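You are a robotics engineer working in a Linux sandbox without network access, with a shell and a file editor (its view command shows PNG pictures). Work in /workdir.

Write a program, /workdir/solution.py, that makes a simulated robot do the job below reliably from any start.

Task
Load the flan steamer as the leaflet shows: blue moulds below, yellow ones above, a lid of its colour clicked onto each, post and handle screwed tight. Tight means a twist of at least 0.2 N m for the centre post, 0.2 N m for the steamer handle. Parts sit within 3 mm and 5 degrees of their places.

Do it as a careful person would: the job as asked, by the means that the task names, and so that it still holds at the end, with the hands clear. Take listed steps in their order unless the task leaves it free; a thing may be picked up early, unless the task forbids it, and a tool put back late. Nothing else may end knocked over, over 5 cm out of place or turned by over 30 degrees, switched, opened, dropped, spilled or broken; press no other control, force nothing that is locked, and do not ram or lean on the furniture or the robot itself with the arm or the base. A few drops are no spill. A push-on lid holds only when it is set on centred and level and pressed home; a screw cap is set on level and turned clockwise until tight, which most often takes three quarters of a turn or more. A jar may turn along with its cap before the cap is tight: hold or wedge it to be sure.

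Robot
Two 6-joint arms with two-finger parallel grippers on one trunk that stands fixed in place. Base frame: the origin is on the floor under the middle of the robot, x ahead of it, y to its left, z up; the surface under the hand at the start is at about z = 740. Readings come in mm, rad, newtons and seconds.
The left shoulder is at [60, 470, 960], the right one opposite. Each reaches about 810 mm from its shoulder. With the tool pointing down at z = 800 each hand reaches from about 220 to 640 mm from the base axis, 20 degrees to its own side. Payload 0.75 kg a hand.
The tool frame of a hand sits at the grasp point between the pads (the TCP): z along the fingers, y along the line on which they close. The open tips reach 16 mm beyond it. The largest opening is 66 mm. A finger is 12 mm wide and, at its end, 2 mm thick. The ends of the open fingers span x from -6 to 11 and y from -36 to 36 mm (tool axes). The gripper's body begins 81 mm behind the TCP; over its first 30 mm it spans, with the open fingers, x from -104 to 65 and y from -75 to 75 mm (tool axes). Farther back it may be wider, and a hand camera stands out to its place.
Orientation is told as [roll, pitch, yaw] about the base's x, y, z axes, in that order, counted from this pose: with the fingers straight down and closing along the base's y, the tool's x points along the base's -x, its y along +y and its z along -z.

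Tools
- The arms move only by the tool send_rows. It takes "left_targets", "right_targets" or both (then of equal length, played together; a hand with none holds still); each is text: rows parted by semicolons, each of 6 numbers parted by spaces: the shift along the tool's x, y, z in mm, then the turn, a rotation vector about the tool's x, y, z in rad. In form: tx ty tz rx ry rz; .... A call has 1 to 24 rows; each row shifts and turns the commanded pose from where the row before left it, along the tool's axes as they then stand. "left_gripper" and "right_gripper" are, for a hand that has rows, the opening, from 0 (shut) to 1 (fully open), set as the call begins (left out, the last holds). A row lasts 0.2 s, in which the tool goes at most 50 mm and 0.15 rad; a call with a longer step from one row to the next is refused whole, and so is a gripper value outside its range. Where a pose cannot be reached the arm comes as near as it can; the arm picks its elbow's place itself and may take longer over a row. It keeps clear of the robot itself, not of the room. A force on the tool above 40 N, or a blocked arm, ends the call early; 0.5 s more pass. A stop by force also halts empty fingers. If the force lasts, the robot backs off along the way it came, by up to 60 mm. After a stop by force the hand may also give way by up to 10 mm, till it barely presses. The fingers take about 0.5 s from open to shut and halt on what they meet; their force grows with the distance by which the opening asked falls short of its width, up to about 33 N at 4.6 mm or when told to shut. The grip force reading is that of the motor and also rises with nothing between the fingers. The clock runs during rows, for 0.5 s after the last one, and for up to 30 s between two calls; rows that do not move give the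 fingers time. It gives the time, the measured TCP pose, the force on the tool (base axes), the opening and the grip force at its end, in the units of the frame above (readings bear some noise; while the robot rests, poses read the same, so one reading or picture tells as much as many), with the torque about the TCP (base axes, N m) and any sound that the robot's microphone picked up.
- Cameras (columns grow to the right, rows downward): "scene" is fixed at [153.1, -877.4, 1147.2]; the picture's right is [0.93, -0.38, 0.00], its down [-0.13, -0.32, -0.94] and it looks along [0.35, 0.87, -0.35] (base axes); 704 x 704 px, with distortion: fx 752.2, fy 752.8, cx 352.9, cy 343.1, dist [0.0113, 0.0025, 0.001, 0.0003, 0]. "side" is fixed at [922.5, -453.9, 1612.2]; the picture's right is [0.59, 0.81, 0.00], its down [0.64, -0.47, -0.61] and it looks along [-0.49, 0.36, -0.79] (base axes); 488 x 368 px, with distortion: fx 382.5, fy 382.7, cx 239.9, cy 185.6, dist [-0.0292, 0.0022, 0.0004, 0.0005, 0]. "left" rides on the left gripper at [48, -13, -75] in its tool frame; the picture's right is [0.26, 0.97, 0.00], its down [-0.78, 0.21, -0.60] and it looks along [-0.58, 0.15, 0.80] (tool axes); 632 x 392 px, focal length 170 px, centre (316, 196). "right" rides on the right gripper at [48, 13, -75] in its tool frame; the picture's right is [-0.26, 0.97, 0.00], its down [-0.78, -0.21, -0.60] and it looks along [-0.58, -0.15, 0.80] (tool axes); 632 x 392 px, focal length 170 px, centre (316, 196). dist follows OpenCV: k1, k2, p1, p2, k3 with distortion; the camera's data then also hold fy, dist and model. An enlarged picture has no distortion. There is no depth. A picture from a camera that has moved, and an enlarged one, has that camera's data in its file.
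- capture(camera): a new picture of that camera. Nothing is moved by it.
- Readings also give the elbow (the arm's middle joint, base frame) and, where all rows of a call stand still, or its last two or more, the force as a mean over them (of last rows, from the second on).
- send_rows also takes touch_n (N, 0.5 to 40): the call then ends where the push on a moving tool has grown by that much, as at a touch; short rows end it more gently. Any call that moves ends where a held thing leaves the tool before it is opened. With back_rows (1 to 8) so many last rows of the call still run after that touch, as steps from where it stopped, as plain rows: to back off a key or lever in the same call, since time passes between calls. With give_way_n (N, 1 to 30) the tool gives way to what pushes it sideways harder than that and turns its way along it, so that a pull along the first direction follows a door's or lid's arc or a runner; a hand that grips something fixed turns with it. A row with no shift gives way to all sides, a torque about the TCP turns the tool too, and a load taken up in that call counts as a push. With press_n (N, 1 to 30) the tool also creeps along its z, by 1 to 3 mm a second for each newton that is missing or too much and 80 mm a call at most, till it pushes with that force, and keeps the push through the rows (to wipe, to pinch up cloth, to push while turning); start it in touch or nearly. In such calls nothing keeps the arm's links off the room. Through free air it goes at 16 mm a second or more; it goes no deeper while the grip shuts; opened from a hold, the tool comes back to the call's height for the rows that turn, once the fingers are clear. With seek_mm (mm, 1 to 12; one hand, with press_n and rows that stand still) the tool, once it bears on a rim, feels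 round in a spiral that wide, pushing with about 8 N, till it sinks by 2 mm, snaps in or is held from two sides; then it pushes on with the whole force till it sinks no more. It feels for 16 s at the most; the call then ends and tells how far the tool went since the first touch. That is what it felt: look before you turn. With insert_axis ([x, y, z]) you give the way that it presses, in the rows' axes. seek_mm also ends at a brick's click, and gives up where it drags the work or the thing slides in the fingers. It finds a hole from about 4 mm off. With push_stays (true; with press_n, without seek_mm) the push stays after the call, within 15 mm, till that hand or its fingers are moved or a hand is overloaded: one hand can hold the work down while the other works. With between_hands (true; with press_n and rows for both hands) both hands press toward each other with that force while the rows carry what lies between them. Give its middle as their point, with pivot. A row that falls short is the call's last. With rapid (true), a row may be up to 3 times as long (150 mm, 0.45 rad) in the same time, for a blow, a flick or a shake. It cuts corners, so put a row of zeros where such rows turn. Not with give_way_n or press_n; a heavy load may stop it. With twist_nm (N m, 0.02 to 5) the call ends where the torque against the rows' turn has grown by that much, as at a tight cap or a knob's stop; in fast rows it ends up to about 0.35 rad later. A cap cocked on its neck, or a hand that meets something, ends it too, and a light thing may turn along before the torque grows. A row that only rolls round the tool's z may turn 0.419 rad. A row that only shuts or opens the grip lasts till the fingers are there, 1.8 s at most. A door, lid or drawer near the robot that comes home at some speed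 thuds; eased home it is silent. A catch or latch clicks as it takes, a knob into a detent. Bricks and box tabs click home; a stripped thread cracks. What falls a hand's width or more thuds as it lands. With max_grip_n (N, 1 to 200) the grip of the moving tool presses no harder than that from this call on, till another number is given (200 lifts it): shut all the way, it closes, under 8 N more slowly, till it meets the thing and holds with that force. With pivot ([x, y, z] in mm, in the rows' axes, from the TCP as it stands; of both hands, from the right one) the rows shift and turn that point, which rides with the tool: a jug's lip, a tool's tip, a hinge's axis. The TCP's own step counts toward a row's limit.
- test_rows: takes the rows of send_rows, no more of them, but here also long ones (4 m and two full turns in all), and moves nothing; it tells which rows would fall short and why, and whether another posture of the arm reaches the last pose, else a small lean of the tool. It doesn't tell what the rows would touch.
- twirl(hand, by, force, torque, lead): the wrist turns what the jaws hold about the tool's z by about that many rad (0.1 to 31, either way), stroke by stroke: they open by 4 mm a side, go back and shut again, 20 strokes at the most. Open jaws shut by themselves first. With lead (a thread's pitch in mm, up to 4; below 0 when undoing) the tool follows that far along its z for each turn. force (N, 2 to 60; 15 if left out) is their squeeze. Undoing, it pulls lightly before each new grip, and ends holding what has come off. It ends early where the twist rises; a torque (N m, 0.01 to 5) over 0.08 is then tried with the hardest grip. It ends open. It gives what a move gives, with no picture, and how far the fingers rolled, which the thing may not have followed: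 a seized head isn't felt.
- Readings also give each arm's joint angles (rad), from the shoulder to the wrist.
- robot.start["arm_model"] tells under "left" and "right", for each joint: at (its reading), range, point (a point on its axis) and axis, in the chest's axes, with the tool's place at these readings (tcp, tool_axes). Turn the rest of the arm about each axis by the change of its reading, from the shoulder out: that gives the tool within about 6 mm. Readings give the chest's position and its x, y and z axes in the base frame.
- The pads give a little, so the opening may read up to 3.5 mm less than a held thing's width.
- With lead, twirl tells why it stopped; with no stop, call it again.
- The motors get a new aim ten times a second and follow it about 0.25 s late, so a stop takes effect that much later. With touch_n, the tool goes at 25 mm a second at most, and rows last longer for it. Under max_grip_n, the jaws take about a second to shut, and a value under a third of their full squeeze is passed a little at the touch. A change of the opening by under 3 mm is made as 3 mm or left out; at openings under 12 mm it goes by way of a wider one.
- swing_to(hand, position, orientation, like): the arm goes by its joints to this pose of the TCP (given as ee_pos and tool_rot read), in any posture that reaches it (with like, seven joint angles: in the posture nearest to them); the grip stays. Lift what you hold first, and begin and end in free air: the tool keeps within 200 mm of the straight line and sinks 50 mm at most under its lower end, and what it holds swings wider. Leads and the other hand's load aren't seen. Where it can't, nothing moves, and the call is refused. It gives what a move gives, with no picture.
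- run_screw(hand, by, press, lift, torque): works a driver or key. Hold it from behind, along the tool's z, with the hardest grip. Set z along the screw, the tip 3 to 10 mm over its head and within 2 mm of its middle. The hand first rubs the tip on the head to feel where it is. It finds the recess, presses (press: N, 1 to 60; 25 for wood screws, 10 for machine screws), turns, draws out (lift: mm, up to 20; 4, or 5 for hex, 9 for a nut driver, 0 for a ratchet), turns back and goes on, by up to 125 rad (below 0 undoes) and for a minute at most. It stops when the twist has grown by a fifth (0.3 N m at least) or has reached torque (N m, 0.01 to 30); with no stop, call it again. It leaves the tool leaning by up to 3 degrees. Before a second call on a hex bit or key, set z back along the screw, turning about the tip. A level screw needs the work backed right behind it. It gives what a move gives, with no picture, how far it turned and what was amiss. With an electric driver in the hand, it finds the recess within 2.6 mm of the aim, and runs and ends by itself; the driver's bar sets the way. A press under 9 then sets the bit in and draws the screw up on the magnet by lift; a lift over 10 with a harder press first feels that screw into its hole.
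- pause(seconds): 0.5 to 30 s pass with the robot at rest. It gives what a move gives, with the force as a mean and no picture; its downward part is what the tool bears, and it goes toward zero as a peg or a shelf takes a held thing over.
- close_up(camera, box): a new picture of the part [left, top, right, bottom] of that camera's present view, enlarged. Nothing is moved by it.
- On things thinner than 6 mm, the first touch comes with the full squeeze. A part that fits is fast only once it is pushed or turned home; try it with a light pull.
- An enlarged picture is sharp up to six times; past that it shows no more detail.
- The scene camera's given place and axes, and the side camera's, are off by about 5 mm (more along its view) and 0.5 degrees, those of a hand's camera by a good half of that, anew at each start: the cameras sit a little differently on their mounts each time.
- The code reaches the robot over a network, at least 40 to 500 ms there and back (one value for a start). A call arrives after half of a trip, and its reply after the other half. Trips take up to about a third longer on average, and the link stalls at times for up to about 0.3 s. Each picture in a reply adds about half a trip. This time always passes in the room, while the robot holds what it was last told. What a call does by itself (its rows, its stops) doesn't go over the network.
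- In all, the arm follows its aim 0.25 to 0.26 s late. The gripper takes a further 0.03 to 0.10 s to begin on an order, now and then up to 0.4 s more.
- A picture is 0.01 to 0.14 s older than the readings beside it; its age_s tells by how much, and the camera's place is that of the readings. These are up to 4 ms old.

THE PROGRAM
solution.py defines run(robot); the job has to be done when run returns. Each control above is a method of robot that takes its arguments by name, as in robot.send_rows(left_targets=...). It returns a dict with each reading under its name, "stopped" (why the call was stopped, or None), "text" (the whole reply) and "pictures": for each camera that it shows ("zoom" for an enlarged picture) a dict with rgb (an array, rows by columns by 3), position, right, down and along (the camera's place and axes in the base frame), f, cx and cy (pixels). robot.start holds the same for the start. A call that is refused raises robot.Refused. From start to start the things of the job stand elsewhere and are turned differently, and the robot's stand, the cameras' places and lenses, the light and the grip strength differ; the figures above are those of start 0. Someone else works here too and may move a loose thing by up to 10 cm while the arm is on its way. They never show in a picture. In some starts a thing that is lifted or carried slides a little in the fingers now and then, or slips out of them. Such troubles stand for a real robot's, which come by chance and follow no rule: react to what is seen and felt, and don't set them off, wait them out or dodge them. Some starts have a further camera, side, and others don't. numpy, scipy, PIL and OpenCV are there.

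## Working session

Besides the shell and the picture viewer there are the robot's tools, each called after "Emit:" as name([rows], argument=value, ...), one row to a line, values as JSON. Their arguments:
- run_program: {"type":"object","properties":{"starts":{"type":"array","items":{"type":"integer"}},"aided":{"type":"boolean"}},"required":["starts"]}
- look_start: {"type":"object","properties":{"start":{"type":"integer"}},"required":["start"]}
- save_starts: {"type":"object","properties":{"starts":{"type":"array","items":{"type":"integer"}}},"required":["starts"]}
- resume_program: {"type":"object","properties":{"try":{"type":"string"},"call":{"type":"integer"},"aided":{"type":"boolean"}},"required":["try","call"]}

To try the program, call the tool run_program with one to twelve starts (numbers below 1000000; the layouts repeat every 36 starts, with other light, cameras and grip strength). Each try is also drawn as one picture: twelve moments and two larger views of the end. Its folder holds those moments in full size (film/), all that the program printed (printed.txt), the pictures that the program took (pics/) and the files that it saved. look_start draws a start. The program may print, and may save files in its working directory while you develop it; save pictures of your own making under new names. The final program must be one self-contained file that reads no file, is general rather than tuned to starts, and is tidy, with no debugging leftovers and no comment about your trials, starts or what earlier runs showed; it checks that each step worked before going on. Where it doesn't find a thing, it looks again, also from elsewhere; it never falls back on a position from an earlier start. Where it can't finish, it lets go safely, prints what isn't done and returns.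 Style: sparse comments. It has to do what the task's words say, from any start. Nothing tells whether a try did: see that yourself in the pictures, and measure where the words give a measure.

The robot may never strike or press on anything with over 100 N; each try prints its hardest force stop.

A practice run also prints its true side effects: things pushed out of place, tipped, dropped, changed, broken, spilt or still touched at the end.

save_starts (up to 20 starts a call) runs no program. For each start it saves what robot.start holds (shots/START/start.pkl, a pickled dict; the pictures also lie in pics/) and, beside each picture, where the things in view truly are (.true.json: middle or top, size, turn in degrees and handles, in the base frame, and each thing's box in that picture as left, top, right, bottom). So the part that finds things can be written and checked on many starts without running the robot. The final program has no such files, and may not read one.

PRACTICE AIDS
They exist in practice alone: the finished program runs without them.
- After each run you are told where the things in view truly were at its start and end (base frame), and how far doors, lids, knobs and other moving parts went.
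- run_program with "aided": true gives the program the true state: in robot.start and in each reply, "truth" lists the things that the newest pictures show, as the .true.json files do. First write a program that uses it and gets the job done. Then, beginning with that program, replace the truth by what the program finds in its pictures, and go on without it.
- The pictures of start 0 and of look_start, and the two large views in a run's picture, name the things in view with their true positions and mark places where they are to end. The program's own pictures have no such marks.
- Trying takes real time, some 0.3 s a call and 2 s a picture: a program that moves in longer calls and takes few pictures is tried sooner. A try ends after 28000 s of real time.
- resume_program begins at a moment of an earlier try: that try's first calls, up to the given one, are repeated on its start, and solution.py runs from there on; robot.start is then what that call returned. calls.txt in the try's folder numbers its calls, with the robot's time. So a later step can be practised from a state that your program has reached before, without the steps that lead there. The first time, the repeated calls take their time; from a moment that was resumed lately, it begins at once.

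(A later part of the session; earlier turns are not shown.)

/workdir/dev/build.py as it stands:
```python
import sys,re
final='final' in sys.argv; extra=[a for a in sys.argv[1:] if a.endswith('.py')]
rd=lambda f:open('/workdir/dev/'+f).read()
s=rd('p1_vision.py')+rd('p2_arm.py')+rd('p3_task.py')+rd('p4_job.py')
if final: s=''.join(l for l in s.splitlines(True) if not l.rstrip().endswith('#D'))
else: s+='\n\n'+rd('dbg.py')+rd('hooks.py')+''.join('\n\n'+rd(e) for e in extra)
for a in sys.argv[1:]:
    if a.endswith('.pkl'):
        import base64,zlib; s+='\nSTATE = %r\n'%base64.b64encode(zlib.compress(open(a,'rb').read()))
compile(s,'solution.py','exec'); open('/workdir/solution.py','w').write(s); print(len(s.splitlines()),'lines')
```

```bash
cd /workdir/dev; cat p4_job.py
```

```text
# ---------------------------------------------------------------- the job

TILTS = np.array([15, 10, 20, 5, 25, 0, 30, 35, 40, 45, 50, 55, -15, -25, -35, -45]) * DEG
TURNS = np.arange(72) * 5 * DEG
COSTS = (1.15, 2.0, 4.0, 12.0)
NUDGES = [np.zeros(3), *(polar(r, a) for r, n in ((1.8, 6), (3.6, 10)) for a in np.arange(n) * 2 * np.pi / n)]
STOREYS = (("blue", POST_KIND), ("yellow", HANDLE_KIND))
FULL_KIND = Kind("full steamer", Shape((AXIS, (86, 0, "steel", 86, 158, "steel", 63, 174, "steel", 0, 174))), 0)
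TIGHT = 0.36  # N m as read, with the wrist's own friction
FREE_RUN = 17.5  # rad of thread before a screw comes near its seat


def grasp_of(kind, tilt, turn=0.0):
    """The hand's pose in the frame of the thing that it pinches."""
    R = tool_axes(turn, tilt)
    return frame(kind.pinch * UP - R @ kind.pad, R)


def about(point, angle):
    return upright(point, angle) @ frame(-point)


class Seat:
    """A place for a thing: on a part of the steamer or, with no base, on the table."""

    def __init__(self, kind, base, at):
        self.kind, self.base, self.at = kind, base, np.array(at, float)

    def pose(self, turn=0.0):
        pose = (self.base.pose if self.base else np.eye(4)) @ upright(self.at, turn)
        on_stud = self.kind in (RACK_KIND, *SCREWS)
        return upright(pose[:3, 3], yaw_of(pose)) if on_stud else pose

    def root(self):
        """The rack or pan by which the seat is found."""
        thing = self.base
        while thing.kind not in (RACK_KIND, PAN_KIND):
            thing = thing.base
        return thing

    def surroundings(self, margin):
        root, spot = self.root(), self.pose()[:3, 3]
        points = apply(root.pose, block((-84, -84, 0), (84, 84, 0), 14))
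        return points[(np.hypot(*(points - spot).T[:2]) < 72 + margin) & (np.hypot(*(points - root.at).T[:2]) < 85 + margin)]

    def takes(self, pose, across=2.6, up=2.6, lean=5 * DEG):
        off = inv(self.pose()) @ pose
        return apart(off[:3, 3], (0, 0)) < across and abs(off[2, 3]) < up and lean_of(off) < lean


class Job(Bench):
    handle_ready = False

    # ---- planning

    def fits(self, arm, hand, thing, pose, base, margin):
        """Whether the open hand can come down to this pose, where it holds the thing, and rise again."""
        if arm.stretch(hand) > REACH + 11:
            return False
        kind, there = thing.kind, Thing(thing.kind, pose)
        others = self.around(hand[:3, 3], thing, within=420)
        fingers = apply(hand, hand_cloud(kind.gape)[len(HAND_BODY):])
        body = np.r_[apply(hand, HAND_BODY), arm.forearm(hand)]
        in_room = (body @ [1, 0, -0.4] + 0.4 * TABLE < max(pose[0, 3] + 20, 650)).all()  # the leaflet leans back
        return (in_room and body[:, 1].max() < max(pose[1, 3] + 90, 700)
                and headroom(body, pillars([*others, there]), margin) > margin / 2
                and headroom(fingers, pillars(t for t in others if t is not base), margin / 3) > 0.5
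                and arm.reaches(hand) and arm.reaches(raised(hand, thing.shape.height - kind.pinch + 48), 7))

    def posture(self, arm, thing, pose, grasp, base=None):
        """The cost and the angle of the easiest turn of the grasp about the thing's axis."""
        hands = np.array([pose @ upright((0, 0, 0), turn) @ grasp for turn in TURNS])
        easy = tool_axes(arm.bearing(pose[:3, 3]), 15 * DEG)
        costs = np.arccos(np.clip(((hands[:, :3, :3] * easy).sum((1, 2)) - 1) / 2, -1, 1)) + 3 * np.abs(hands[:, 2, 1])
        order = [k for k in np.argsort(costs) if abs(hands[k, 2, 1]) < 0.22 and hands[k, 2, 2] < -0.5]
        for margin, extra in ((14, 0), (6, 1.0)):
            for k in order:
                if self.fits(arm, hands[k], thing, pose, base, margin):
                    return costs[k] + extra + max(arm.stretch(hands[k]) - 550, 0) / 150, TURNS[k]
        return np.inf, None

    def plan(self, thing, seats, most):
        """The best (arm, grasp, seat) that takes the thing straight to one of the seats below this cost, or None."""
        best = most, None
        for arm in self.arms:
            for tilt in TILTS:
                if abs(tilt - TILTS[0]) >= best[0]:
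                    continue
                cost, turn = self.posture(arm, thing, thing.level(), grasp_of(thing.kind, tilt))
                for seat in seats if cost < best[0] else ():
                    total = cost + self.posture(arm, thing, seat.pose(), grasp_of(thing.kind, tilt), seat.base)[0]
                    if total < best[0]:
                        best = total, (arm, grasp_of(thing.kind, tilt, turn), seat)
        return best[1]

    def handy(self, thing, pose):
        """Whether the arm that serves the pan can take the thing in this pose with ease, even past the full steamer."""
        self.things.append(Thing(FULL_KIND, self.pan.pose))
        arm = self.nearest_arm(self.pan.at)
        easy = all(any(self.posture(arm, thing, frame(polar(extra, arm.bearing(pose[:3, 3]))) @ pose,
                                    grasp_of(thing.kind, tilt * DEG))[0] < 0.8 for tilt in (15, 25, 35))
                   for extra in (20, 0))
        self.things.pop()
        return easy

    def spare_seats(self, thing):
        """Free and handy places on the table, the best first."""
        columns = pillars(t for t in self.things if t is not thing)[1:]
        spots = block((300, -200, TABLE), (600, 620, TABLE), 12)
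        room = (np.linalg.norm(spots[:, None, :2] - columns[:, :2], axis=2) - columns[:, 2]).min(1) - thing.shape.radius
        costs, tried = np.linalg.norm(spots[:, :2] - thing.at[:2], axis=1) + 15 * np.maximum(55 - room, 0), []
        for k in np.argsort(costs):
            if room[k] > 14 and all(apart(spots[k], spot) > 35 for spot in tried):
                tried.append(spots[k])
                if self.handy(thing, upright(spots[k])):
                    yield Seat(thing.kind, None, spots[k])

    # ---- moving a thing

    def take_hold(self, arm, thing, grasp, look):
        kind = thing.kind
        clear = thing.cloud()[:, 2].max() - apply(thing.pose @ grasp, TIP)[2] + 8
        self.travel(arm, raised(thing.level() @ grasp, clear + 30), kind.gape)
        look(30)
        if thing.base is None:
            self.review(arm)
        for _ in range(3):
            arm.move(raised(thing.pose @ grasp, clear), pace=20)
            look(6)
            if apart(apply(arm.hand, TIP), apply(thing.pose @ grasp, TIP)) < 2.5:
                break
        arm.move(thing.pose @ grasp, pace=20)

    def close(self, arm, thing):
        arm.grip(0, 2)
        log("gripped", thing.kind.name, arm.width, arm.reply[arm.name + "_gripper_force"])  #D
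        if abs(arm.width - thing.kind.width) > 5.5:
            if thing.base is None:
                self.forget(thing)
            raise Trouble(f"the fingers missed the {thing.kind.name}")

    def pick(self, arm, thing, grasp, learn=True):
        self.take_hold(arm, thing, grasp, lambda search: self.sight(arm, thing, search, learn))
        self.close(arm, thing)
        held = inv(arm.hand) @ thing.pose
        thing.held = frame((0, -apply(held, thing.kind.pinch * UP)[1], 0)) @ held
        arm.load, thing.floor = thing, None
        arm.move(raised(arm.hand, 25), pace=15)
        self.sight_load(arm, arm.view(thing.cloud(8, arm.hand @ thing.held)))

    def bring(self, arm, seat):
        """Takes the load to just above the seat; gives the function that tells the hand's pose for a height."""
        thing = arm.load
        turn = self.posture(arm, thing, seat.pose(), inv(thing.held), seat.base)[1]
        if turn is None:
            raise Trouble(f"the {thing.kind.name} can't be set down as it is held")
        goal = lambda height: raised(seat.pose(turn), height) @ inv(thing.held)
        self.travel(arm, goal(18 + thing.kind.engage if seat.base else 55), focus=thing.held[:3, 3])
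        return goal

    def look_at_seat(self, arm, seat, search):
        thing, root = arm.load, seat.root()
        view = arm.view(np.r_[seat.surroundings(search), thing.cloud(5, arm.hand @ thing.held)])
        seen = self.sight_load(arm, view)
        if thing.kind is not RACK_KIND:
            self.sight_family(arm, view, root, search)
        elif search > 10:  # a rack hides its seat, so only a clear change counts
            fit = self.fit_family(view, root, search)
            if fit.good(0.6, 60) and apart(fit.pose[:3, 3], root.at) > 6:
                self.carry_along(root, fit.pose)
        log("   off", difference(thing.pose, seat.pose())[:5] * [1, 1, 1, 57, 57])  #D
        return seen

    def insert(self, arm, seat):
        thing, engage = arm.load, arm.load.kind.engage
        goal = self.bring(arm, seat)
        self.look_at_seat(arm, seat, 30)
        for _ in range(4):
            arm.move(goal(engage + 4), pace=12, focus=thing.held[:3, 3])
            self.look_at_seat(arm, seat, 3)
            if seat.takes(thing.pose, 0.9, engage + 8, 2 * DEG):
                break
        for k, nudge in enumerate(NUDGES if thing.kind is RACK_KIND else NUDGES[:7]):
            if k:
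                arm.move(raised(arm.hand, 3), frame(nudge) @ goal(engage + 3), pace=8, focus=thing.held[:3, 3])
            for _ in range(2):
                arm.move(frame(nudge) @ goal(max(engage - 8, -2)), pace=6, focus=thing.held[:3, 3], free=False)
                miss = (arm.hand @ thing.held)[:3, 3] - seat.pose()[:3, 3]
                log("   down", k, miss, arm.reply[arm.name + "_wrist_force"])  #D
                if miss[2] < engage - 2.8 or k or apart(miss, nudge) < 0.8:
                    break
                nudge = -miss * [1, 1, 0]
            if miss[2] < engage - 2.8:
                if engage > 8:
                    arm.move(frame(nudge) @ goal(-2), pace=8, focus=thing.held[:3, 3], free=False)
                if not self.look_at_seat(arm, seat, 3) and thing.kind in SCREWS:
                    break
                if seat.takes(thing.pose, 4, 3, 6 * DEG):
                    return
        raise Trouble(f"the {thing.kind.name} doesn't go into its place")

    def let_go(self, arm, thing):
        arm.load = None
        arm.grip(thing.kind.gape, 2)
        arm.move(raised(arm.hand, thing.shape.height - thing.kind.pinch + 40), pace=15)

    def set_aside(self, arm, seats):
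        thing = arm.load
        for seat in seats:
            if self.posture(arm, thing, seat.pose(), inv(thing.held))[1] is not None:
                goal = self.bring(arm, seat)
                self.sight_load(arm, arm.view(thing.cloud(8, arm.hand @ thing.held)))
                self.review(arm)
                self.touch_down(arm, goal)
                thing.pose, thing.floor = arm.hand @ thing.held, TABLE
                return self.let_go(arm, thing)
        self.touch_down(arm, lambda height, hand=arm.hand: raised(hand, height - headroom(
            thing.cloud(0, hand @ thing.held), pillars(t for t in self.things if t is not thing), 0)))
        thing.pose = arm.hand @ thing.held
        self.forget(thing)
        self.let_go(arm, thing)

    @staticmethod
    def touch_down(arm, goal):
        """Lowers the load in steps until the hand stays behind."""
        for height in (7, 1, -4, -9, -14):
            arm.move(goal(height), pace=12, focus=arm.load.held[:3, 3], free=height > 5)
            log("   touch", height, arm.hand[2, 3] - goal(0)[2, 3], arm.reply[arm.name + "_wrist_force"])  #D
            if height < 5 and arm.hand[2, 3] - goal(height)[2, 3] > 2.8:
                break

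    def relay(self, thing, most):
        """Stands a thing where it can be taken better; tells whether there was a way to, below this cost."""
        for seat in self.spare_seats(thing):
            plan = self.plan(thing, [seat], most)
            if plan:
                arm, grasp, _ = plan
                log("RELAY", thing.kind.name, thing.at, arm.name, seat.at)  #D
                self.tune(arm)
                self.pick(arm, thing, grasp)
                self.set_aside(arm, chain([seat], self.spare_seats(thing)))
                return True
        return False

    def bring_forward(self, handle):
        """The handle's stand may lie where the full steamer bars the way to it."""
        if not self.handy(handle, handle.level()):
            any(self.relay(handle, most) for most in COSTS)
        self.handle_ready = True

    # ---- the steps

    def mount(self, seats):
        """Puts one more loose thing into one of the seats."""
        kind = seats[0].kind
        for thing in self.loose(kind):
            for seat in seats:
                if seat.takes(thing.pose, 3.5, 3.5) and kind not in LID_KINDS.values():
                    return self.adopt(thing, seat)
        shoulder = self.nearest_arm(self.pan.at).shoulder
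        thing = max(self.loose(kind), key=lambda t: apart(t.at, shoulder) + 1e4 * (t.floor is None))
        for most in COSTS:
            plan = lean_of(thing.level()) < 30 * DEG and self.plan(thing, seats, most)
            if plan:
                break
            if (thing.floor is None or not self.handy(thing, thing.level())) and self.relay(thing, most):
                return
        else:
            self.forget(thing)
            raise Trouble(f"the {kind.name} can't be taken where it lies")
        arm, grasp, seat = plan
        log("MOUNT", kind.name, thing.at, arm.name, "tilt", np.arcsin(-grasp[2, 0]) / DEG, seat.at)  #D
        self.tune(arm)
        if kind is RACK_KIND:
            self.look_at_stud(arm, thing, grasp, seat)
        self.pick(arm, thing, grasp, learn=kind is not RACK_KIND)
        arm.snapped = False
        self.insert(arm, seat)
        if kind in LID_KINDS.values():
            self.click_on(arm, seat)
            return self.let_go(arm, thing)
        thing.pose = arm.hand @ thing.held
        self.let_go(arm, thing)
        self.check(arm, thing, seat)

    def look_at_stud(self, arm, rack, grasp, seat):
        """Looks with the empty hand from where it will hold the rack, which then hides the stud."""
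        turn, root = self.posture(arm, rack, seat.pose(), grasp, seat.base)[1], seat.root()
        for height, search in ((STUD + 50, 30), (STUD + 10, 4)):
            self.travel(arm, raised(seat.pose(turn) @ grasp, height), FULL_WIDTH)
            self.sight_family(arm, arm.view(root.cloud(search + 5)), root, search, learn=True)

    def click_on(self, arm, seat):
        """Presses the held lid until it clicks."""
        lid = arm.load
        for attempt in range(3):
            if attempt:
                self.insert(arm, seat)
            before, arm.load = arm.hand, None
            try:
                for force in (8, 15, 21, 26, 30, 33):
                    if not arm.snapped:
                        arm.push(-force * UP, lid.kind.pad)
                        log("   press", force, arm.hand[:3, 3] - before[:3, 3], arm.reply[arm.name + "_wrist_force"], arm.snapped)  #D
            except Stopped:
                arm.sync()
                arm.move(before, pace=8, free=False)
            arm.push(-2 * UP, lid.kind.pad)
            if arm.snapped:
                return self.adopt(lid, seat)
            arm.load = lid
            arm.move(raised(before, 10), pace=10)
        raise Trouble(f"the {lid.kind.name} didn't click")

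    def check(self, arm, thing, seat):
        """Looks whether the thing that was let go sits in its seat."""
        view, rack = arm.view(np.r_[seat.surroundings(12), thing.cloud(5)]), thing.kind is RACK_KIND
        if not rack:
            self.sight_family(arm, view, seat.root(), 4)
        guess = seat.pose(yaw_of(thing.pose) - yaw_of(seat.pose()))
        spread = (2, 1.5, 0.008, 0.03) if thing.kind in SCREWS else (3, 3, 0.03, 0.03)
        fit = self.fit(view, thing, guess, spread=spread, search=4, search_yaw=0.35 * rack)
        show("check " + thing.kind.name, fit)  #D
        log("   placed", difference(fit.pose, guess) * [1, 1, 1, 57, 57, 57])  #D
        if not (fit.good(0.4 if thing.kind in SCREWS else 0.55) and seat.takes(fit.pose, 4 + 2 * rack, 4, 6 * DEG)):
            self.forget(thing)
            raise Trouble(f"the {thing.kind.name} doesn't sit in its place")
        thing.pose = fit.pose
        self.adopt(thing, seat)

    @staticmethod
    def adopt(thing, seat):
        """Counts the thing as a part of the steamer; a mould has some play in its ring."""
        pose = seat.pose(yaw_of(thing.pose) - yaw_of(seat.pose()))
        play = (thing.at - pose[:3, 3]) * [1, 1, 0] * (thing.kind in MOULD_KINDS.values())
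        sunk = (LID_REST - LID_HOME) * UP * (thing.kind in LID_KINDS.values())
        thing.pose = frame(play / max(np.linalg.norm(play) / PLAY, 1) - sunk) @ pose
        thing.base, thing.home, thing.floor = seat.base, seat.at, None
        if thing.kind is RACK_KIND:
            thing.floor = TABLE + BOSS + (HUB + POST_HEAD) * (seat.base.kind is POST_KIND)

    def stroke(self, thing, least):
        """An arm and a tilt with which the thing can be turned about its axis, and half the angle of a stroke."""
        pose = upright(thing.at)
        for half in [h for h in (2.75, 1.4, 1.0, 0.7, 0.5, 0.3) if h >= least or h == 0.3]:
            for tilt in np.array([0] if half > 2 else [5, 10, 15, 20, 25, 30, 35]) * DEG:
                for arm in sorted(self.arms, key=lambda arm: apart(arm.shoulder, thing.at)):
                    hands = [pose @ grasp_of(thing.kind, tilt, arm.bearing(thing.at) + part * half)
                             for part in (1, -1, 0.5, -0.5, 0)]
                    if all(self.fits(arm, hand, thing, pose, thing.base, 6) for hand in hands):
                        return arm, tilt, half
        raise Trouble(f"no hand can turn the {thing.kind.name}")

    def swing(self, arm, axis, angle, width=None, **options):
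        """Turns the hand about an upright axis, anticlockwise."""
        n = int(abs(angle) / 0.135) + 1
        poses = [about(axis, angle * (k + 1) / n) @ arm.hand for k in range(n)]
        arm.move(*poses, width=width, free=width is not None, **options)

    def align(self, rack):
        """Turns the rack on its stud, by its hub or by a lid's knob, to stand to the pan's ears as the leaflet shows."""
        arm = self.nearest_arm(rack.at)
        self.tune(arm)
        self.travel(arm, self.lookouts[arm], FULL_WIDTH)
        view = arm.view(np.r_[rack.cloud(20), self.pan.cloud(22)])
        self.sight_family(arm, view, rack, 20)
        angle, members = wrap(self.heading(view) - yaw_of(rack.pose), 120 * DEG), self.family(rack)
        log("ALIGN", angle / DEG, rack.trims)  #D
        if abs(angle) < (2 + 0.8 * rack.trims) * DEG or rack.trims > 4:
            if abs(angle) > 5 * DEG:
                print(f"A rack stands turned by {abs(angle) / DEG:.0f} degrees from the leaflet's picture.")
            rack.aligned_with, rack.trims = len(members), 0
            return
        rack.trims += 1
        knobs = [t for t in members if t.kind in LID_KINDS.values()]
        if knobs:
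            thing = min(knobs, key=lambda t: apart(t.at, arm.shoulder))
            tilt, (_, turn) = min(((tilt, self.posture(arm, thing, thing.pose, grasp_of(thing.kind, tilt), thing.base))
                                   for tilt in TILTS[:8]), key=lambda option: option[1][0])
            if turn is None:
                raise Trouble("no hand can turn the rack")
            angle = np.clip(angle, -0.3, 0.3)
        else:
            thing, (arm, tilt, half) = rack, self.stroke(rack, 0.5)
            angle = np.clip(angle, -2 * half, 2 * half)
            turn = arm.bearing(rack.at) - angle / 2 - yaw_of(rack.pose)
        look = lambda search: self.sight_family(arm, arm.view(rack.cloud(search + 5)), rack, search)
        self.take_hold(arm, thing, grasp_of(thing.kind, tilt, turn), look)
        goal = yaw_of(rack.pose) + angle
        self.close(arm, thing)
        for _ in range(4):
            self.swing(arm, rack.at, angle)
            self.carry_along(rack, about(rack.at, angle * (abs(angle) > 0.07)) @ rack.pose)
            look(4)
            angle = wrap(goal - yaw_of(rack.pose))
            log("   left to turn", angle / DEG)  #D
            if abs(angle) < 0.9 * DEG:
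                break
        self.let_go(arm, thing)

    def tighten(self, screw):
        """Runs the post or the handle down its thread stroke by stroke, then twists it tight in small steps."""
        rack, kind = screw.base, screw.kind
        arm, tilt, half = self.stroke(screw, 0)
        log("TIGHTEN", arm.name, tilt / DEG, half)  #D
        self.tune(arm)

        def look(search):
            self.sight_family(arm, arm.view(np.r_[rack.cloud(search), screw.cloud(5)]), rack, search)
            screw.pose = upright(screw.at, yaw_of(screw.pose))

        def turn_to(spin, width=None, pace=0.41, **options):
            """Spin counts anticlockwise from the arm's own bearing."""
            if tilt == 0:
                return arm.roll(arm.side * arm.q[5] - spin, width, pace, **options)
            now = wrap(azimuth_of(arm.hand) - arm.bearing(screw.at))
            poses = [upright(screw.at) @ grasp_of(kind, tilt, arm.bearing(screw.at) + s)
                     for s in np.linspace(now, spin, int(abs(spin - now) / min(pace, 0.135)) + 2)[1:]]
            arm.move(*poses, width=width, free=width is not None, **options)

        self.take_hold(arm, screw, grasp_of(kind, tilt, arm.bearing(screw.at) - yaw_of(screw.pose)), look)
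        gape, limit = kind.width + 13, screw.turned + 2.5 * FREE_RUN
        while screw.turned < limit and not screw.tight:
            turn_to(half, gape)
            self.close(arm, screw)
            screw.turned += 2 * half
            turn_to(-half, pace=0.41 if screw.turned < FREE_RUN else 0.05, twist_nm=0.11)
            log("   stroke", screw.turned, arm.q[5], arm.reply[arm.name + "_ft_torque"], arm.hand[:3, 3] - screw.at, arm.reply["stopped"])  #D
            if arm.reply["stopped"] or arm.reply[arm.name + "_ft_torque"][2] > 0.8 * TIGHT:
                arm.grip(gape)
                arm.sync()
                turn_to(min(half, 0.5), gape)
                self.close(arm, screw)
                screw.tight = self.twist_home(arm, screw, tilt)
            arm.grip(gape)
        screw.home = HUB * UP
        screw.pose = upright(apply(rack.pose, screw.home), yaw_of(screw.pose))
        self.let_go(arm, screw)
        if not screw.tight:
            raise Trouble(f"the {kind.name} doesn't get tight")

    def twist_home(self, arm, screw, tilt):
        """The post is twisted harder, so that it doesn't turn on with the upper rack when the handle gets tight."""
        twists, enough = [], 5 if screw.kind is POST_KIND else 2
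        while len(twists) < 10 + enough and np.sum(np.array(twists) >= TIGHT) < enough:
            if tilt == 0:
                arm.roll(0.045)
            else:
                self.swing(arm, screw.at, -0.045)
            twists.append(arm.reply[arm.name + "_ft_torque"][2])
        log("   twists", twists)  #D
        return np.sum(np.array(twists) >= TIGHT) >= 2

    def sitter(self, seat):
        return next((t for t in self.all(seat.kind) if t.base is seat.base
                     and apart(t.at, seat.pose()[:3, 3]) < 20), None)

    def to_do(self):
        """The first step of the leaflet that is not done: its words, and the call that takes it."""
        base, height = self.pan, BOSS
        for colour, screw_kind in STOREYS:
            seats = [Seat(RACK_KIND, base, height * UP)]
            rack = self.sitter(seats[0])
            if rack:
                seats = [Seat(MOULD_KINDS[colour], rack, ring) for ring in RINGS]
                if all(map(self.sitter, seats)):
                    seats = [Seat(LID_KINDS[colour], self.sitter(seat), LID_REST * UP) for seat in seats]
                if all(map(self.sitter, seats)):
                    seats = [Seat(screw_kind, rack, (HUB + THREAD) * UP)]
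                if rack.aligned_with < len(self.family(rack)) in (1, 7):
                    return "turning the rack", self.align, rack
            free = [seat for seat in seats if not self.sitter(seat)]
            if free:
                return f"setting a {free[0].kind.name} in its place", self.mount, free
            base, height = self.sitter(seats[0]), POST_HEAD
            if not base.tight:
                return f"tightening the {screw_kind.name}", self.tighten, base
            if not self.handle_ready and self.loose(HANDLE_KIND):
                return "bringing the handle within reach", self.bring_forward, self.loose(HANDLE_KIND)[0]
        return None

    def recover(self):
        """Frees the hands after a step that went wrong; a load is stood on the table."""
        for arm in self.arms:
            if arm in self.parked:
                continue
            thing = arm.load
            if thing and arm.width < 0.6 * thing.kind.width:
                thing.pose, arm.load = arm.hand @ thing.held, None
                self.forget(thing)
            if not arm.load and arm.width > 6:
                arm.grip(arm.width + 14, 2)
            if arm.path([raised(arm.hand, 45)], 15):
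                arm.sync()
                if arm.hand[2, 3] < TABLE + 200:
                    arm.move(raised(arm.hand, 45), pace=15)
            else:
                arm.untwist()
            if arm.load:
                self.sight_load(arm, arm.view(thing.cloud(12, arm.hand @ thing.held)))
                self.set_aside(arm, self.spare_seats(thing))

    def work(self):
        """Gives None when all is done, else the step at which it gave up."""
        words, setbacks, upset, sought = "finding the parts", 0, False, []
        while setbacks < 25:
            try:
                if upset:
                    self.recover()
                    upset = False
                if self.missing(PAN_KIND):
                    self.survey()
                for kind in KINDS:
                    if self.missing(kind) and kind not in sought:
                        self.search(kind)
                    sought = [k for k in {*sought, kind} if self.missing(k)]
                mark(self, words)  #D
                if not self.to_do():
                    return None
                words, step, subject = self.to_do()
                if step == self.mount and not self.loose(subject[0].kind):
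                    return f"{words} (none was found)"
                step(subject)
            except (Trouble, self.robot.Refused) as trouble:
                print(f"While {words}: {trouble}.")
                log("TROUBLE", trouble)  #D
                setbacks, upset = setbacks + 1, True
        return words

    def withdraw(self):
        """Takes both hands clear; a load that is left is set down first."""
        for attempt in range(3):
            try:
                if attempt or any(arm.load for arm in self.arms):
                    self.recover()
                for arm in self.arms:
                    if arm not in self.parked:
                        self.park(arm)
                return
            except (Trouble, self.robot.Refused) as trouble:
                print(f"While withdrawing: {trouble}.")


def run(robot):
    job = Job(robot)
    undone = job.work()
    job.withdraw()
    print(f"Not done: {undone}, and all that follows." if undone else "The steamer is loaded.")
```

```bash
cd /workdir/dev; cat hooks.py dbg.py; cat dropper.py; cat x9.py; cat g3.py; cat rf.py; cat lg.sh; cat play.py; ls ../runs | tail -40
```

```text
import pickle, time
from PIL import Image
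np.set_printoptions(linewidth=220, suppress=True, precision=1)
LOG = open("log.txt", "w")
COUNT = [0]


def log(*a, level=1):
    print(*[round(float(v), 2) if isinstance(v, (float, np.floating)) else v for v in a], file=LOG, flush=True)


def show(name, *fits):
    COUNT[0] += 1
    im = None
    for f in fits:
        im = overlay(f, None, im)
    cv2.putText(im, "%d %s " % (COUNT[0], name) + " ".join("%.2f/%d" % (f.share, f.count) for f in fits), (4, im.shape[0] - 6), 0, 0.5, (255, 255, 0))
    Image.fromarray(im).save("v%03d.jpg" % COUNT[0], quality=88)
    log("  v%03d" % COUNT[0], name, *["| %s lean %.1f yaw %.1f sh %.2f n %d" % (f.pose[:3, 3], lean_of(f.pose) / DEG, yaw_of(f.pose) / DEG, f.share, f.count) for f in fits])


FITS = []
_view_init, _fit_init, _show = View.__init__, Fit.__init__, show
def _vi(self, picture, pose, hidden=()):
    _view_init(self, picture, pose, hidden); self.src = (list(picture["position"]), picture["f"], picture["cx"], picture["cy"]); self.hidden = hidden
def _fi(self, view, pose, parts, others=(), *a, **k):
    self.args = (pose, a, k, view.pose); _fit_init(self, view, pose, parts, others, *a, **k)
View.__init__, Fit.__init__ = _vi, _fi
def show(name, f):
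    _show(name, f)
    nm = lambda L: [([k.name for k in ALL_KINDS() if k.shape is s][0], p) for s, p in L]
    with open("fits.pkl", "ab") as o:
        pickle.dump(dict(n=COUNT[0], name=name, src=f.view.src, hidden=f.view.hidden, args=f.args, parts=nm(f.parts), others=nm(f.others), pose=f.pose, share=f.share), o)


def snap(robot, name, centre, size=160, camera="scene"):
    p = robot.start["pictures"][camera]
    d = np.array(centre) - p["position"]
    z = d @ p["along"]
    u, v, h = p["cx"] + p["f"] * (d @ p["right"]) / z, p["cy"] + p["f"] * (d @ p["down"]) / z, p["f"] * size / z / 2
    r = robot.close_up(camera=camera, box=[int(u - h), int(v - h), int(u - h) + int(2 * h), int(v - h) + int(2 * h)])
    COUNT[0] += 1
    im = r["pictures"]["zoom"]["rgb"].copy()
    cv2.putText(im, "%d %s" % (COUNT[0], name), (4, 16), 0, 0.6, (255, 255, 0))
    Image.fromarray(im).save("s%03d.jpg" % COUNT[0], quality=88)
    return r


RECORDS = []


def record(arm, r):
    extra = [l for l in r["text"].split("\n") if not l.startswith(("left_", "right_", "time", "chest", "left joints", "right joints", "truth"))]
    if extra and hasattr(arm, "aim"):
        log("  TEXT", r["time"], extra, [k for k in r if not k.startswith(("left", "right", "time", "chest")) and k not in ("text", "stopped", "pictures", "truth")])
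    if hasattr(arm, "aim"):
        RECORDS.append((arm.name, r["time"], arm.q, arm.aim.copy(), arm.jacobian(arm.q, arm.fk(arm.q)[:3, 3]), r[arm.name + "_wrist_force"], r[arm.name + "_ft_torque"]))
        pickle.dump(RECORDS, open("records.pkl", "wb"))


class Counted:
    def __init__(self, robot, calls=0):
        self.inner, self.start, self.Refused, self.calls, self.spent = robot, robot.start, robot.Refused, calls, {}
        self.seen = []

    def __getattr__(self, name):
        def call(**kw):
            t = time.time()
            r = getattr(self.inner, name)(**kw)
            self.calls += 1
            if r.get("truth") and r.get("pictures"): self.seen = r["truth"]
            s = self.spent.setdefault(name, [0, 0]); s[0] += 1; s[1] += round(time.time() - t, 2)
            return r
        return call


def plain(x, seen):
    """Object graph -> picklable data that names its classes."""
    if isinstance(x, Kind):
        return ("kind", x.name)
    if isinstance(x, Shape):
        return ("shape", [k.name for k in ALL_KINDS() if k.shape is x][0])
    if isinstance(x, Counted):
        return ("robot",)
    if type(x).__name__ in ("Job", "Bench", "Arm", "Thing", "Seat"):
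        if id(x) not in seen:
            seen[id(x)] = None
            seen[id(x)] = (type(x).__name__, {k: plain(v, seen) for k, v in vars(x).items() if k != "reply"})
        return ("obj", id(x))
    if isinstance(x, (list, tuple)):
        return ("seq", [plain(v, seen) for v in x])
    if isinstance(x, dict):
        return ("dict", [(plain(k, seen), plain(v, seen)) for k, v in x.items()])
    return ("val", x)


def ALL_KINDS():
    return [v for v in globals().values() if isinstance(v, Kind)] + [*MOULD_KINDS.values(), *LID_KINDS.values()]


def mark(job, name):
    seen = {}
    root = plain(job, seen)
    start = dict(job.robot.start); start["pictures"] = {k: dict(v, rgb=v["rgb"].shape) for k, v in start["pictures"].items()}
    pickle.dump((root, seen, start, job.robot.calls, COUNT[0]), open("state%d.pkl" % job.robot.calls, "wb"))
    log("MARK", name, "call", job.robot.calls, "t", job.left.reply["time"] if job.left.reply["time"] > job.right.reply["time"] else job.right.reply["time"], {k: (v[0], round(v[1])) for k, v in job.robot.spent.items()})


def restore(robot):
    import base64, zlib
    root, seen, start, calls, COUNT[0] = pickle.loads(zlib.decompress(base64.b64decode(STATE)))
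    start["pictures"] = {k: dict(v, rgb=np.zeros(v["rgb"], np.uint8)) for k, v in start["pictures"].items()}
    robot = Counted(robot, calls); robot.start = start
    made = {i: object.__new__(globals()[c]) for i, (c, _) in seen.items()}
    def build(x):
        t = x[0]
        if t in ("kind", "shape"):
            k = [k for k in ALL_KINDS() if k.name == x[1]][0]
            return k if t == "kind" else k.shape
        return robot if t == "robot" else made[x[1]] if t == "obj" else [build(v) for v in x[1]] if t == "seq" else {build(k): build(v) for k, v in x[1]} if t == "dict" else x[1]
    for i, (c, d) in seen.items():
        vars(made[i]).update({k: build(v) for k, v in d.items()})
    job = build(root)
    r = robot.pause(seconds=0.5)
    for a in job.arms:
        a.take(r)
    return job
def overlay(fit, text='', im=None):
    v=fit.view
    if im is None:
        im=np.clip(v.rgb*1.15,0,255).astype(np.uint8)
        im[(v.free==0)&(np.indices(v.free.shape).sum(0)%6==0)]=(90,0,90)
    P,N,C=fit.edges()
    if len(P):
        uv=v.project(P); off=v.match(uv,N,C,3); sc=v.scale(P.mean(0))
        for (x,y),o,c in zip(uv,off,C):
            col=(255,0,0) if np.isnan(o) or abs(o)>max(1,0.3*sc) else (0,255,0) if c.any() else (0,255,255)
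            cv2.rectangle(im,(int(x),int(y)),(int(x)+1,int(y)+1),col,-1)
    if text is not None:
        cv2.putText(im,'%s sh %.2f n %d'%(text,fit.share,fit.count),(4,im.shape[0]-6),0,0.45,(255,255,0))
    return im
ARMED = [None]
_play = Arm.play
def play(self, rows, width, **options):
    if ARMED[0] is None or not self.load or len(rows) < 6:
        return _play(self, rows, width, **options)
    k, ARMED[0] = max(int(ARMED[0] * (len(rows) - 2)), 1), None
    _play(self, rows[:k], width, **options)
    log("DROP", self.load.kind.name, (self.hand @ self.load.held)[:3, 3])
    self.send(rows[k:k + 2], min(self.width + 12, 66))
    self.grip(0, 3)
Arm.play = play
def run(robot):
    job = self = Job(Counted(robot))
    rng = np.random.default_rng(int(abs(robot.start["left_ee_pos"][0]) * 10 + abs(robot.start["right_ee_pos"][1]) * 100))
    job.survey(); mark(job, "surveyed"); out = []
    for kind in [POST_KIND, HANDLE_KIND, LID_KINDS["blue"], MOULD_KINDS["blue"], LID_KINDS["yellow"], MOULD_KINDS["yellow"], LID_KINDS["blue"], MOULD_KINDS["blue"]]:
        try:
            thing = max(job.loose(kind), key=lambda t: apart(t.at, job.pan.at))
            for _ in range(20):
                spot = job.pan.at + polar(rng.uniform(60, 200), rng.uniform(0, 6.3), 40)
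                plan = job.plan(thing, [Seat(kind, None, spot)], 3)
                if plan: break
            arm, grasp, seat = plan
            job.tune(arm); job.pick(arm, thing, grasp)
            ARMED[0] = rng.uniform(0.5, 1)
            job.bring(arm, seat)
            ARMED[0] = 0.3
            arm.move(raised(arm.hand, 30), pace=5)
        except Trouble as t:
            log("TROUBLE", t)
            job.recover()
        except Exception as e:
            log("ERR", repr(e)); continue
        if not job.missing(kind): continue
        x, y, z = job.lost[kind]; arm = job.nearest_arm((x, y)); views = []
        try:
            job.tune(arm)
            for swing in (0, 0.9):
                if job.look_from(arm, (x, y), 260, swing):
                    for pts in (None, job.lost[kind] + block((-110, -110, 0), (110, 110, 0), 110)):
                        v = arm.view(pts); views.append(dict(src=v.src, hidden=v.hidden, args=(0, 0, 0, v.pose)))
        except Trouble as t:
            log("TROUBLE", t)
        T = [t for t in job.robot.seen if t["name"].split()[-1] == kind.name.split()[-1]]
        T = sorted(T, key=lambda t: apart(t["centre"], (x, y)))[:1]
        log("LANDED", kind.name, job.lost[kind], [(t["centre"], t["tilt"], t["yaw"]) for t in T])
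        out.append(dict(kind=kind.name, lost=job.lost[kind], views=views, truth=job.robot.seen, things=[(t.kind.name, t.pose, t.floor) for t in job.things]))
        pickle.dump(out, open("drops.pkl", "wb"))

        job.scan(arm, [kind], True, False); log("FOUND", not job.missing(kind)); kind.count = len(job.all(kind))
ALL_KINDS = (lambda f: lambda: f())(ALL_KINDS)
exec(open('rf.py').read())
def drops():
    for d in sorted(glob.glob('/workdir/runs/025_*')):
        for k,e in enumerate(pickle.load(open(d+'/drops.pkl','rb'))):
            e['id']='%s.%d'%(d.split('start')[1],k)
            for v in e['views']: v['dir']=d
            yield e
if __name__=='__main__':
    ims=[]
    for e in drops():
        if sys.argv[1] in e['kind'] or sys.argv[1]=='screw' and e['kind'] in('post','handle'):
            if len(e['views'])<2: continue
            v=view_of(e['views'][1]); im=np.clip(v.rgb*1.15,0,255).astype(np.uint8)
            cv2.putText(im,e['id']+' '+e['kind'],(4,385),0,0.7,(255,255,0),2); ims.append(im)
    sheet(ims,4,scale=0.75)
"""Offline replay of logged fits."""
import json,glob,pickle,sys
for f in ('p1_vision.py','p2_arm.py','p3_task.py','p4_job.py','dbg.py'): exec(open('/workdir/dev/'+f).read())
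from PIL import Image
np.set_printoptions(linewidth=220, suppress=True, precision=1)
def log(*a,**k): pass
def show(*a): pass
KIND={k.name:k for k in [v for v in list(globals().values()) if isinstance(v,Kind)]+[*MOULD_KINDS.values(),*LID_KINDS.values()]}
_J={}
def records(d):
    d='/workdir/runs/'+d; out=[]
    with open(d+'/fits.pkl','rb') as f:
        while True:
            try: r=pickle.load(f); r['dir']=d; out.append(r)
            except EOFError: return out
def view_of(r):
    d=r['dir']
    if d not in _J: _J[d]=[(p,json.load(open(p))) for p in sorted(glob.glob(d+'/pics/*.json')) if 'true' not in p]
    pos,f,cx,cy=r['src']
    p,j=min(_J[d],key=lambda pj:np.abs(np.array(pj[1]['position'])-pos).sum()+abs(pj[1].get('f',0)-f)+abs(pj[1]['cx']-cx)+abs(pj[1]['cy']-cy))
    j=dict(j,rgb=np.array(Image.open(p[:-5]+'.png').convert('RGB')))
    return View(j,r['args'][3],r['hidden'])
def bodies(L): return [(KIND[n].shape,p) for n,p in L]
def sheet(ims,cols=3,out='/workdir/dev/m.png',scale=1):
    ims=list(ims); ims+=[np.zeros_like(ims[0])]*(-len(ims)%cols)
    im=np.vstack([np.hstack(ims[i:i+cols]) for i in range(0,len(ims),cols)])
    Image.fromarray(cv2.resize(im,None,fx=scale,fy=scale,interpolation=cv2.INTER_AREA)).save(out)
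#!/bin/bash
grep -v "TEXT\|^   slid\|  move\|TRUTH\|   settle " /workdir/runs/$1/log.txt | sed 's/ {.swing_to.*//' | cut -c1-${2:-170}
import re,sys,numpy as np
for d in sys.argv[1:]:
    print('==',d); last=None; ev=''
    for l in open(d+'/log.txt'):
        if l.startswith(('MOUNT','ALIGN','TIGHTEN','RELAY')): ev=' '.join(l.split()[:3])+' '+(re.search(r'(left|right) tilt \d+',l) or [''])[0]
        if l.startswith('   press') and 'True' in l: ev+=' press '+l[l.index('['):l.index(']')+1]
        if l.startswith('TRUTH'):
            T=[(n,*map(float,v)) for n,*v in re.findall(r'(\w+)\(([-\d.]+) ([-\d.]+) ([-\d.]+) y([-\d.]+) t([-\d.]+)\)',l)]
            out=[]
            for r in [t for t in T if t[0]=='rack']:
                s='rack%d(%d,%d y%d t%d)'%(r[3],r[1],r[2],(r[4]+90+60)%120-60,r[5]); ms=[]
                for m in [t for t in T if t[0]=='mould' and abs(t[3]-r[3]-3)<10]:
                    dx,dy=m[1]-r[1],m[2]-r[2]; a=np.degrees(np.arctan2(dy,dx)); ms.append((round(a/120)%3,'[%d: r%+.1f t%+.1f z%d tilt%d]'%(round(a/120)%3,np.hypot(dx,dy)-52,np.radians((a-r[4]-90+60)%120-60)*52,m[3]-r[3],m[5])))
                out.append(s+' '+' '.join(m for _,m in sorted(ms)))
            o=' || '.join(out)
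            if o!=last and o: print(ev.ljust(58),o)
            last=o
014_start0
015_start0
016_start0
017_start0
018_start1
018_start9
019_start0
020_start0
020_start1
021_start0
021_start1
021_start2
021_start3
022_start1
022_start11
022_start14
022_start17
022_start2
022_start4
022_start6
022_start9
023_start0
023_start11
023_start14
023_start17
023_start3
023_start5
023_start6
023_start7
023_start8
023_start9
024_start11
025_start10
025_start12
025_start13
025_start15
025_start16
025_start18
025_start19
025_start2
```

```bash
cd /workdir/dev; python build.py full.py
```

```text
1895 lines
```

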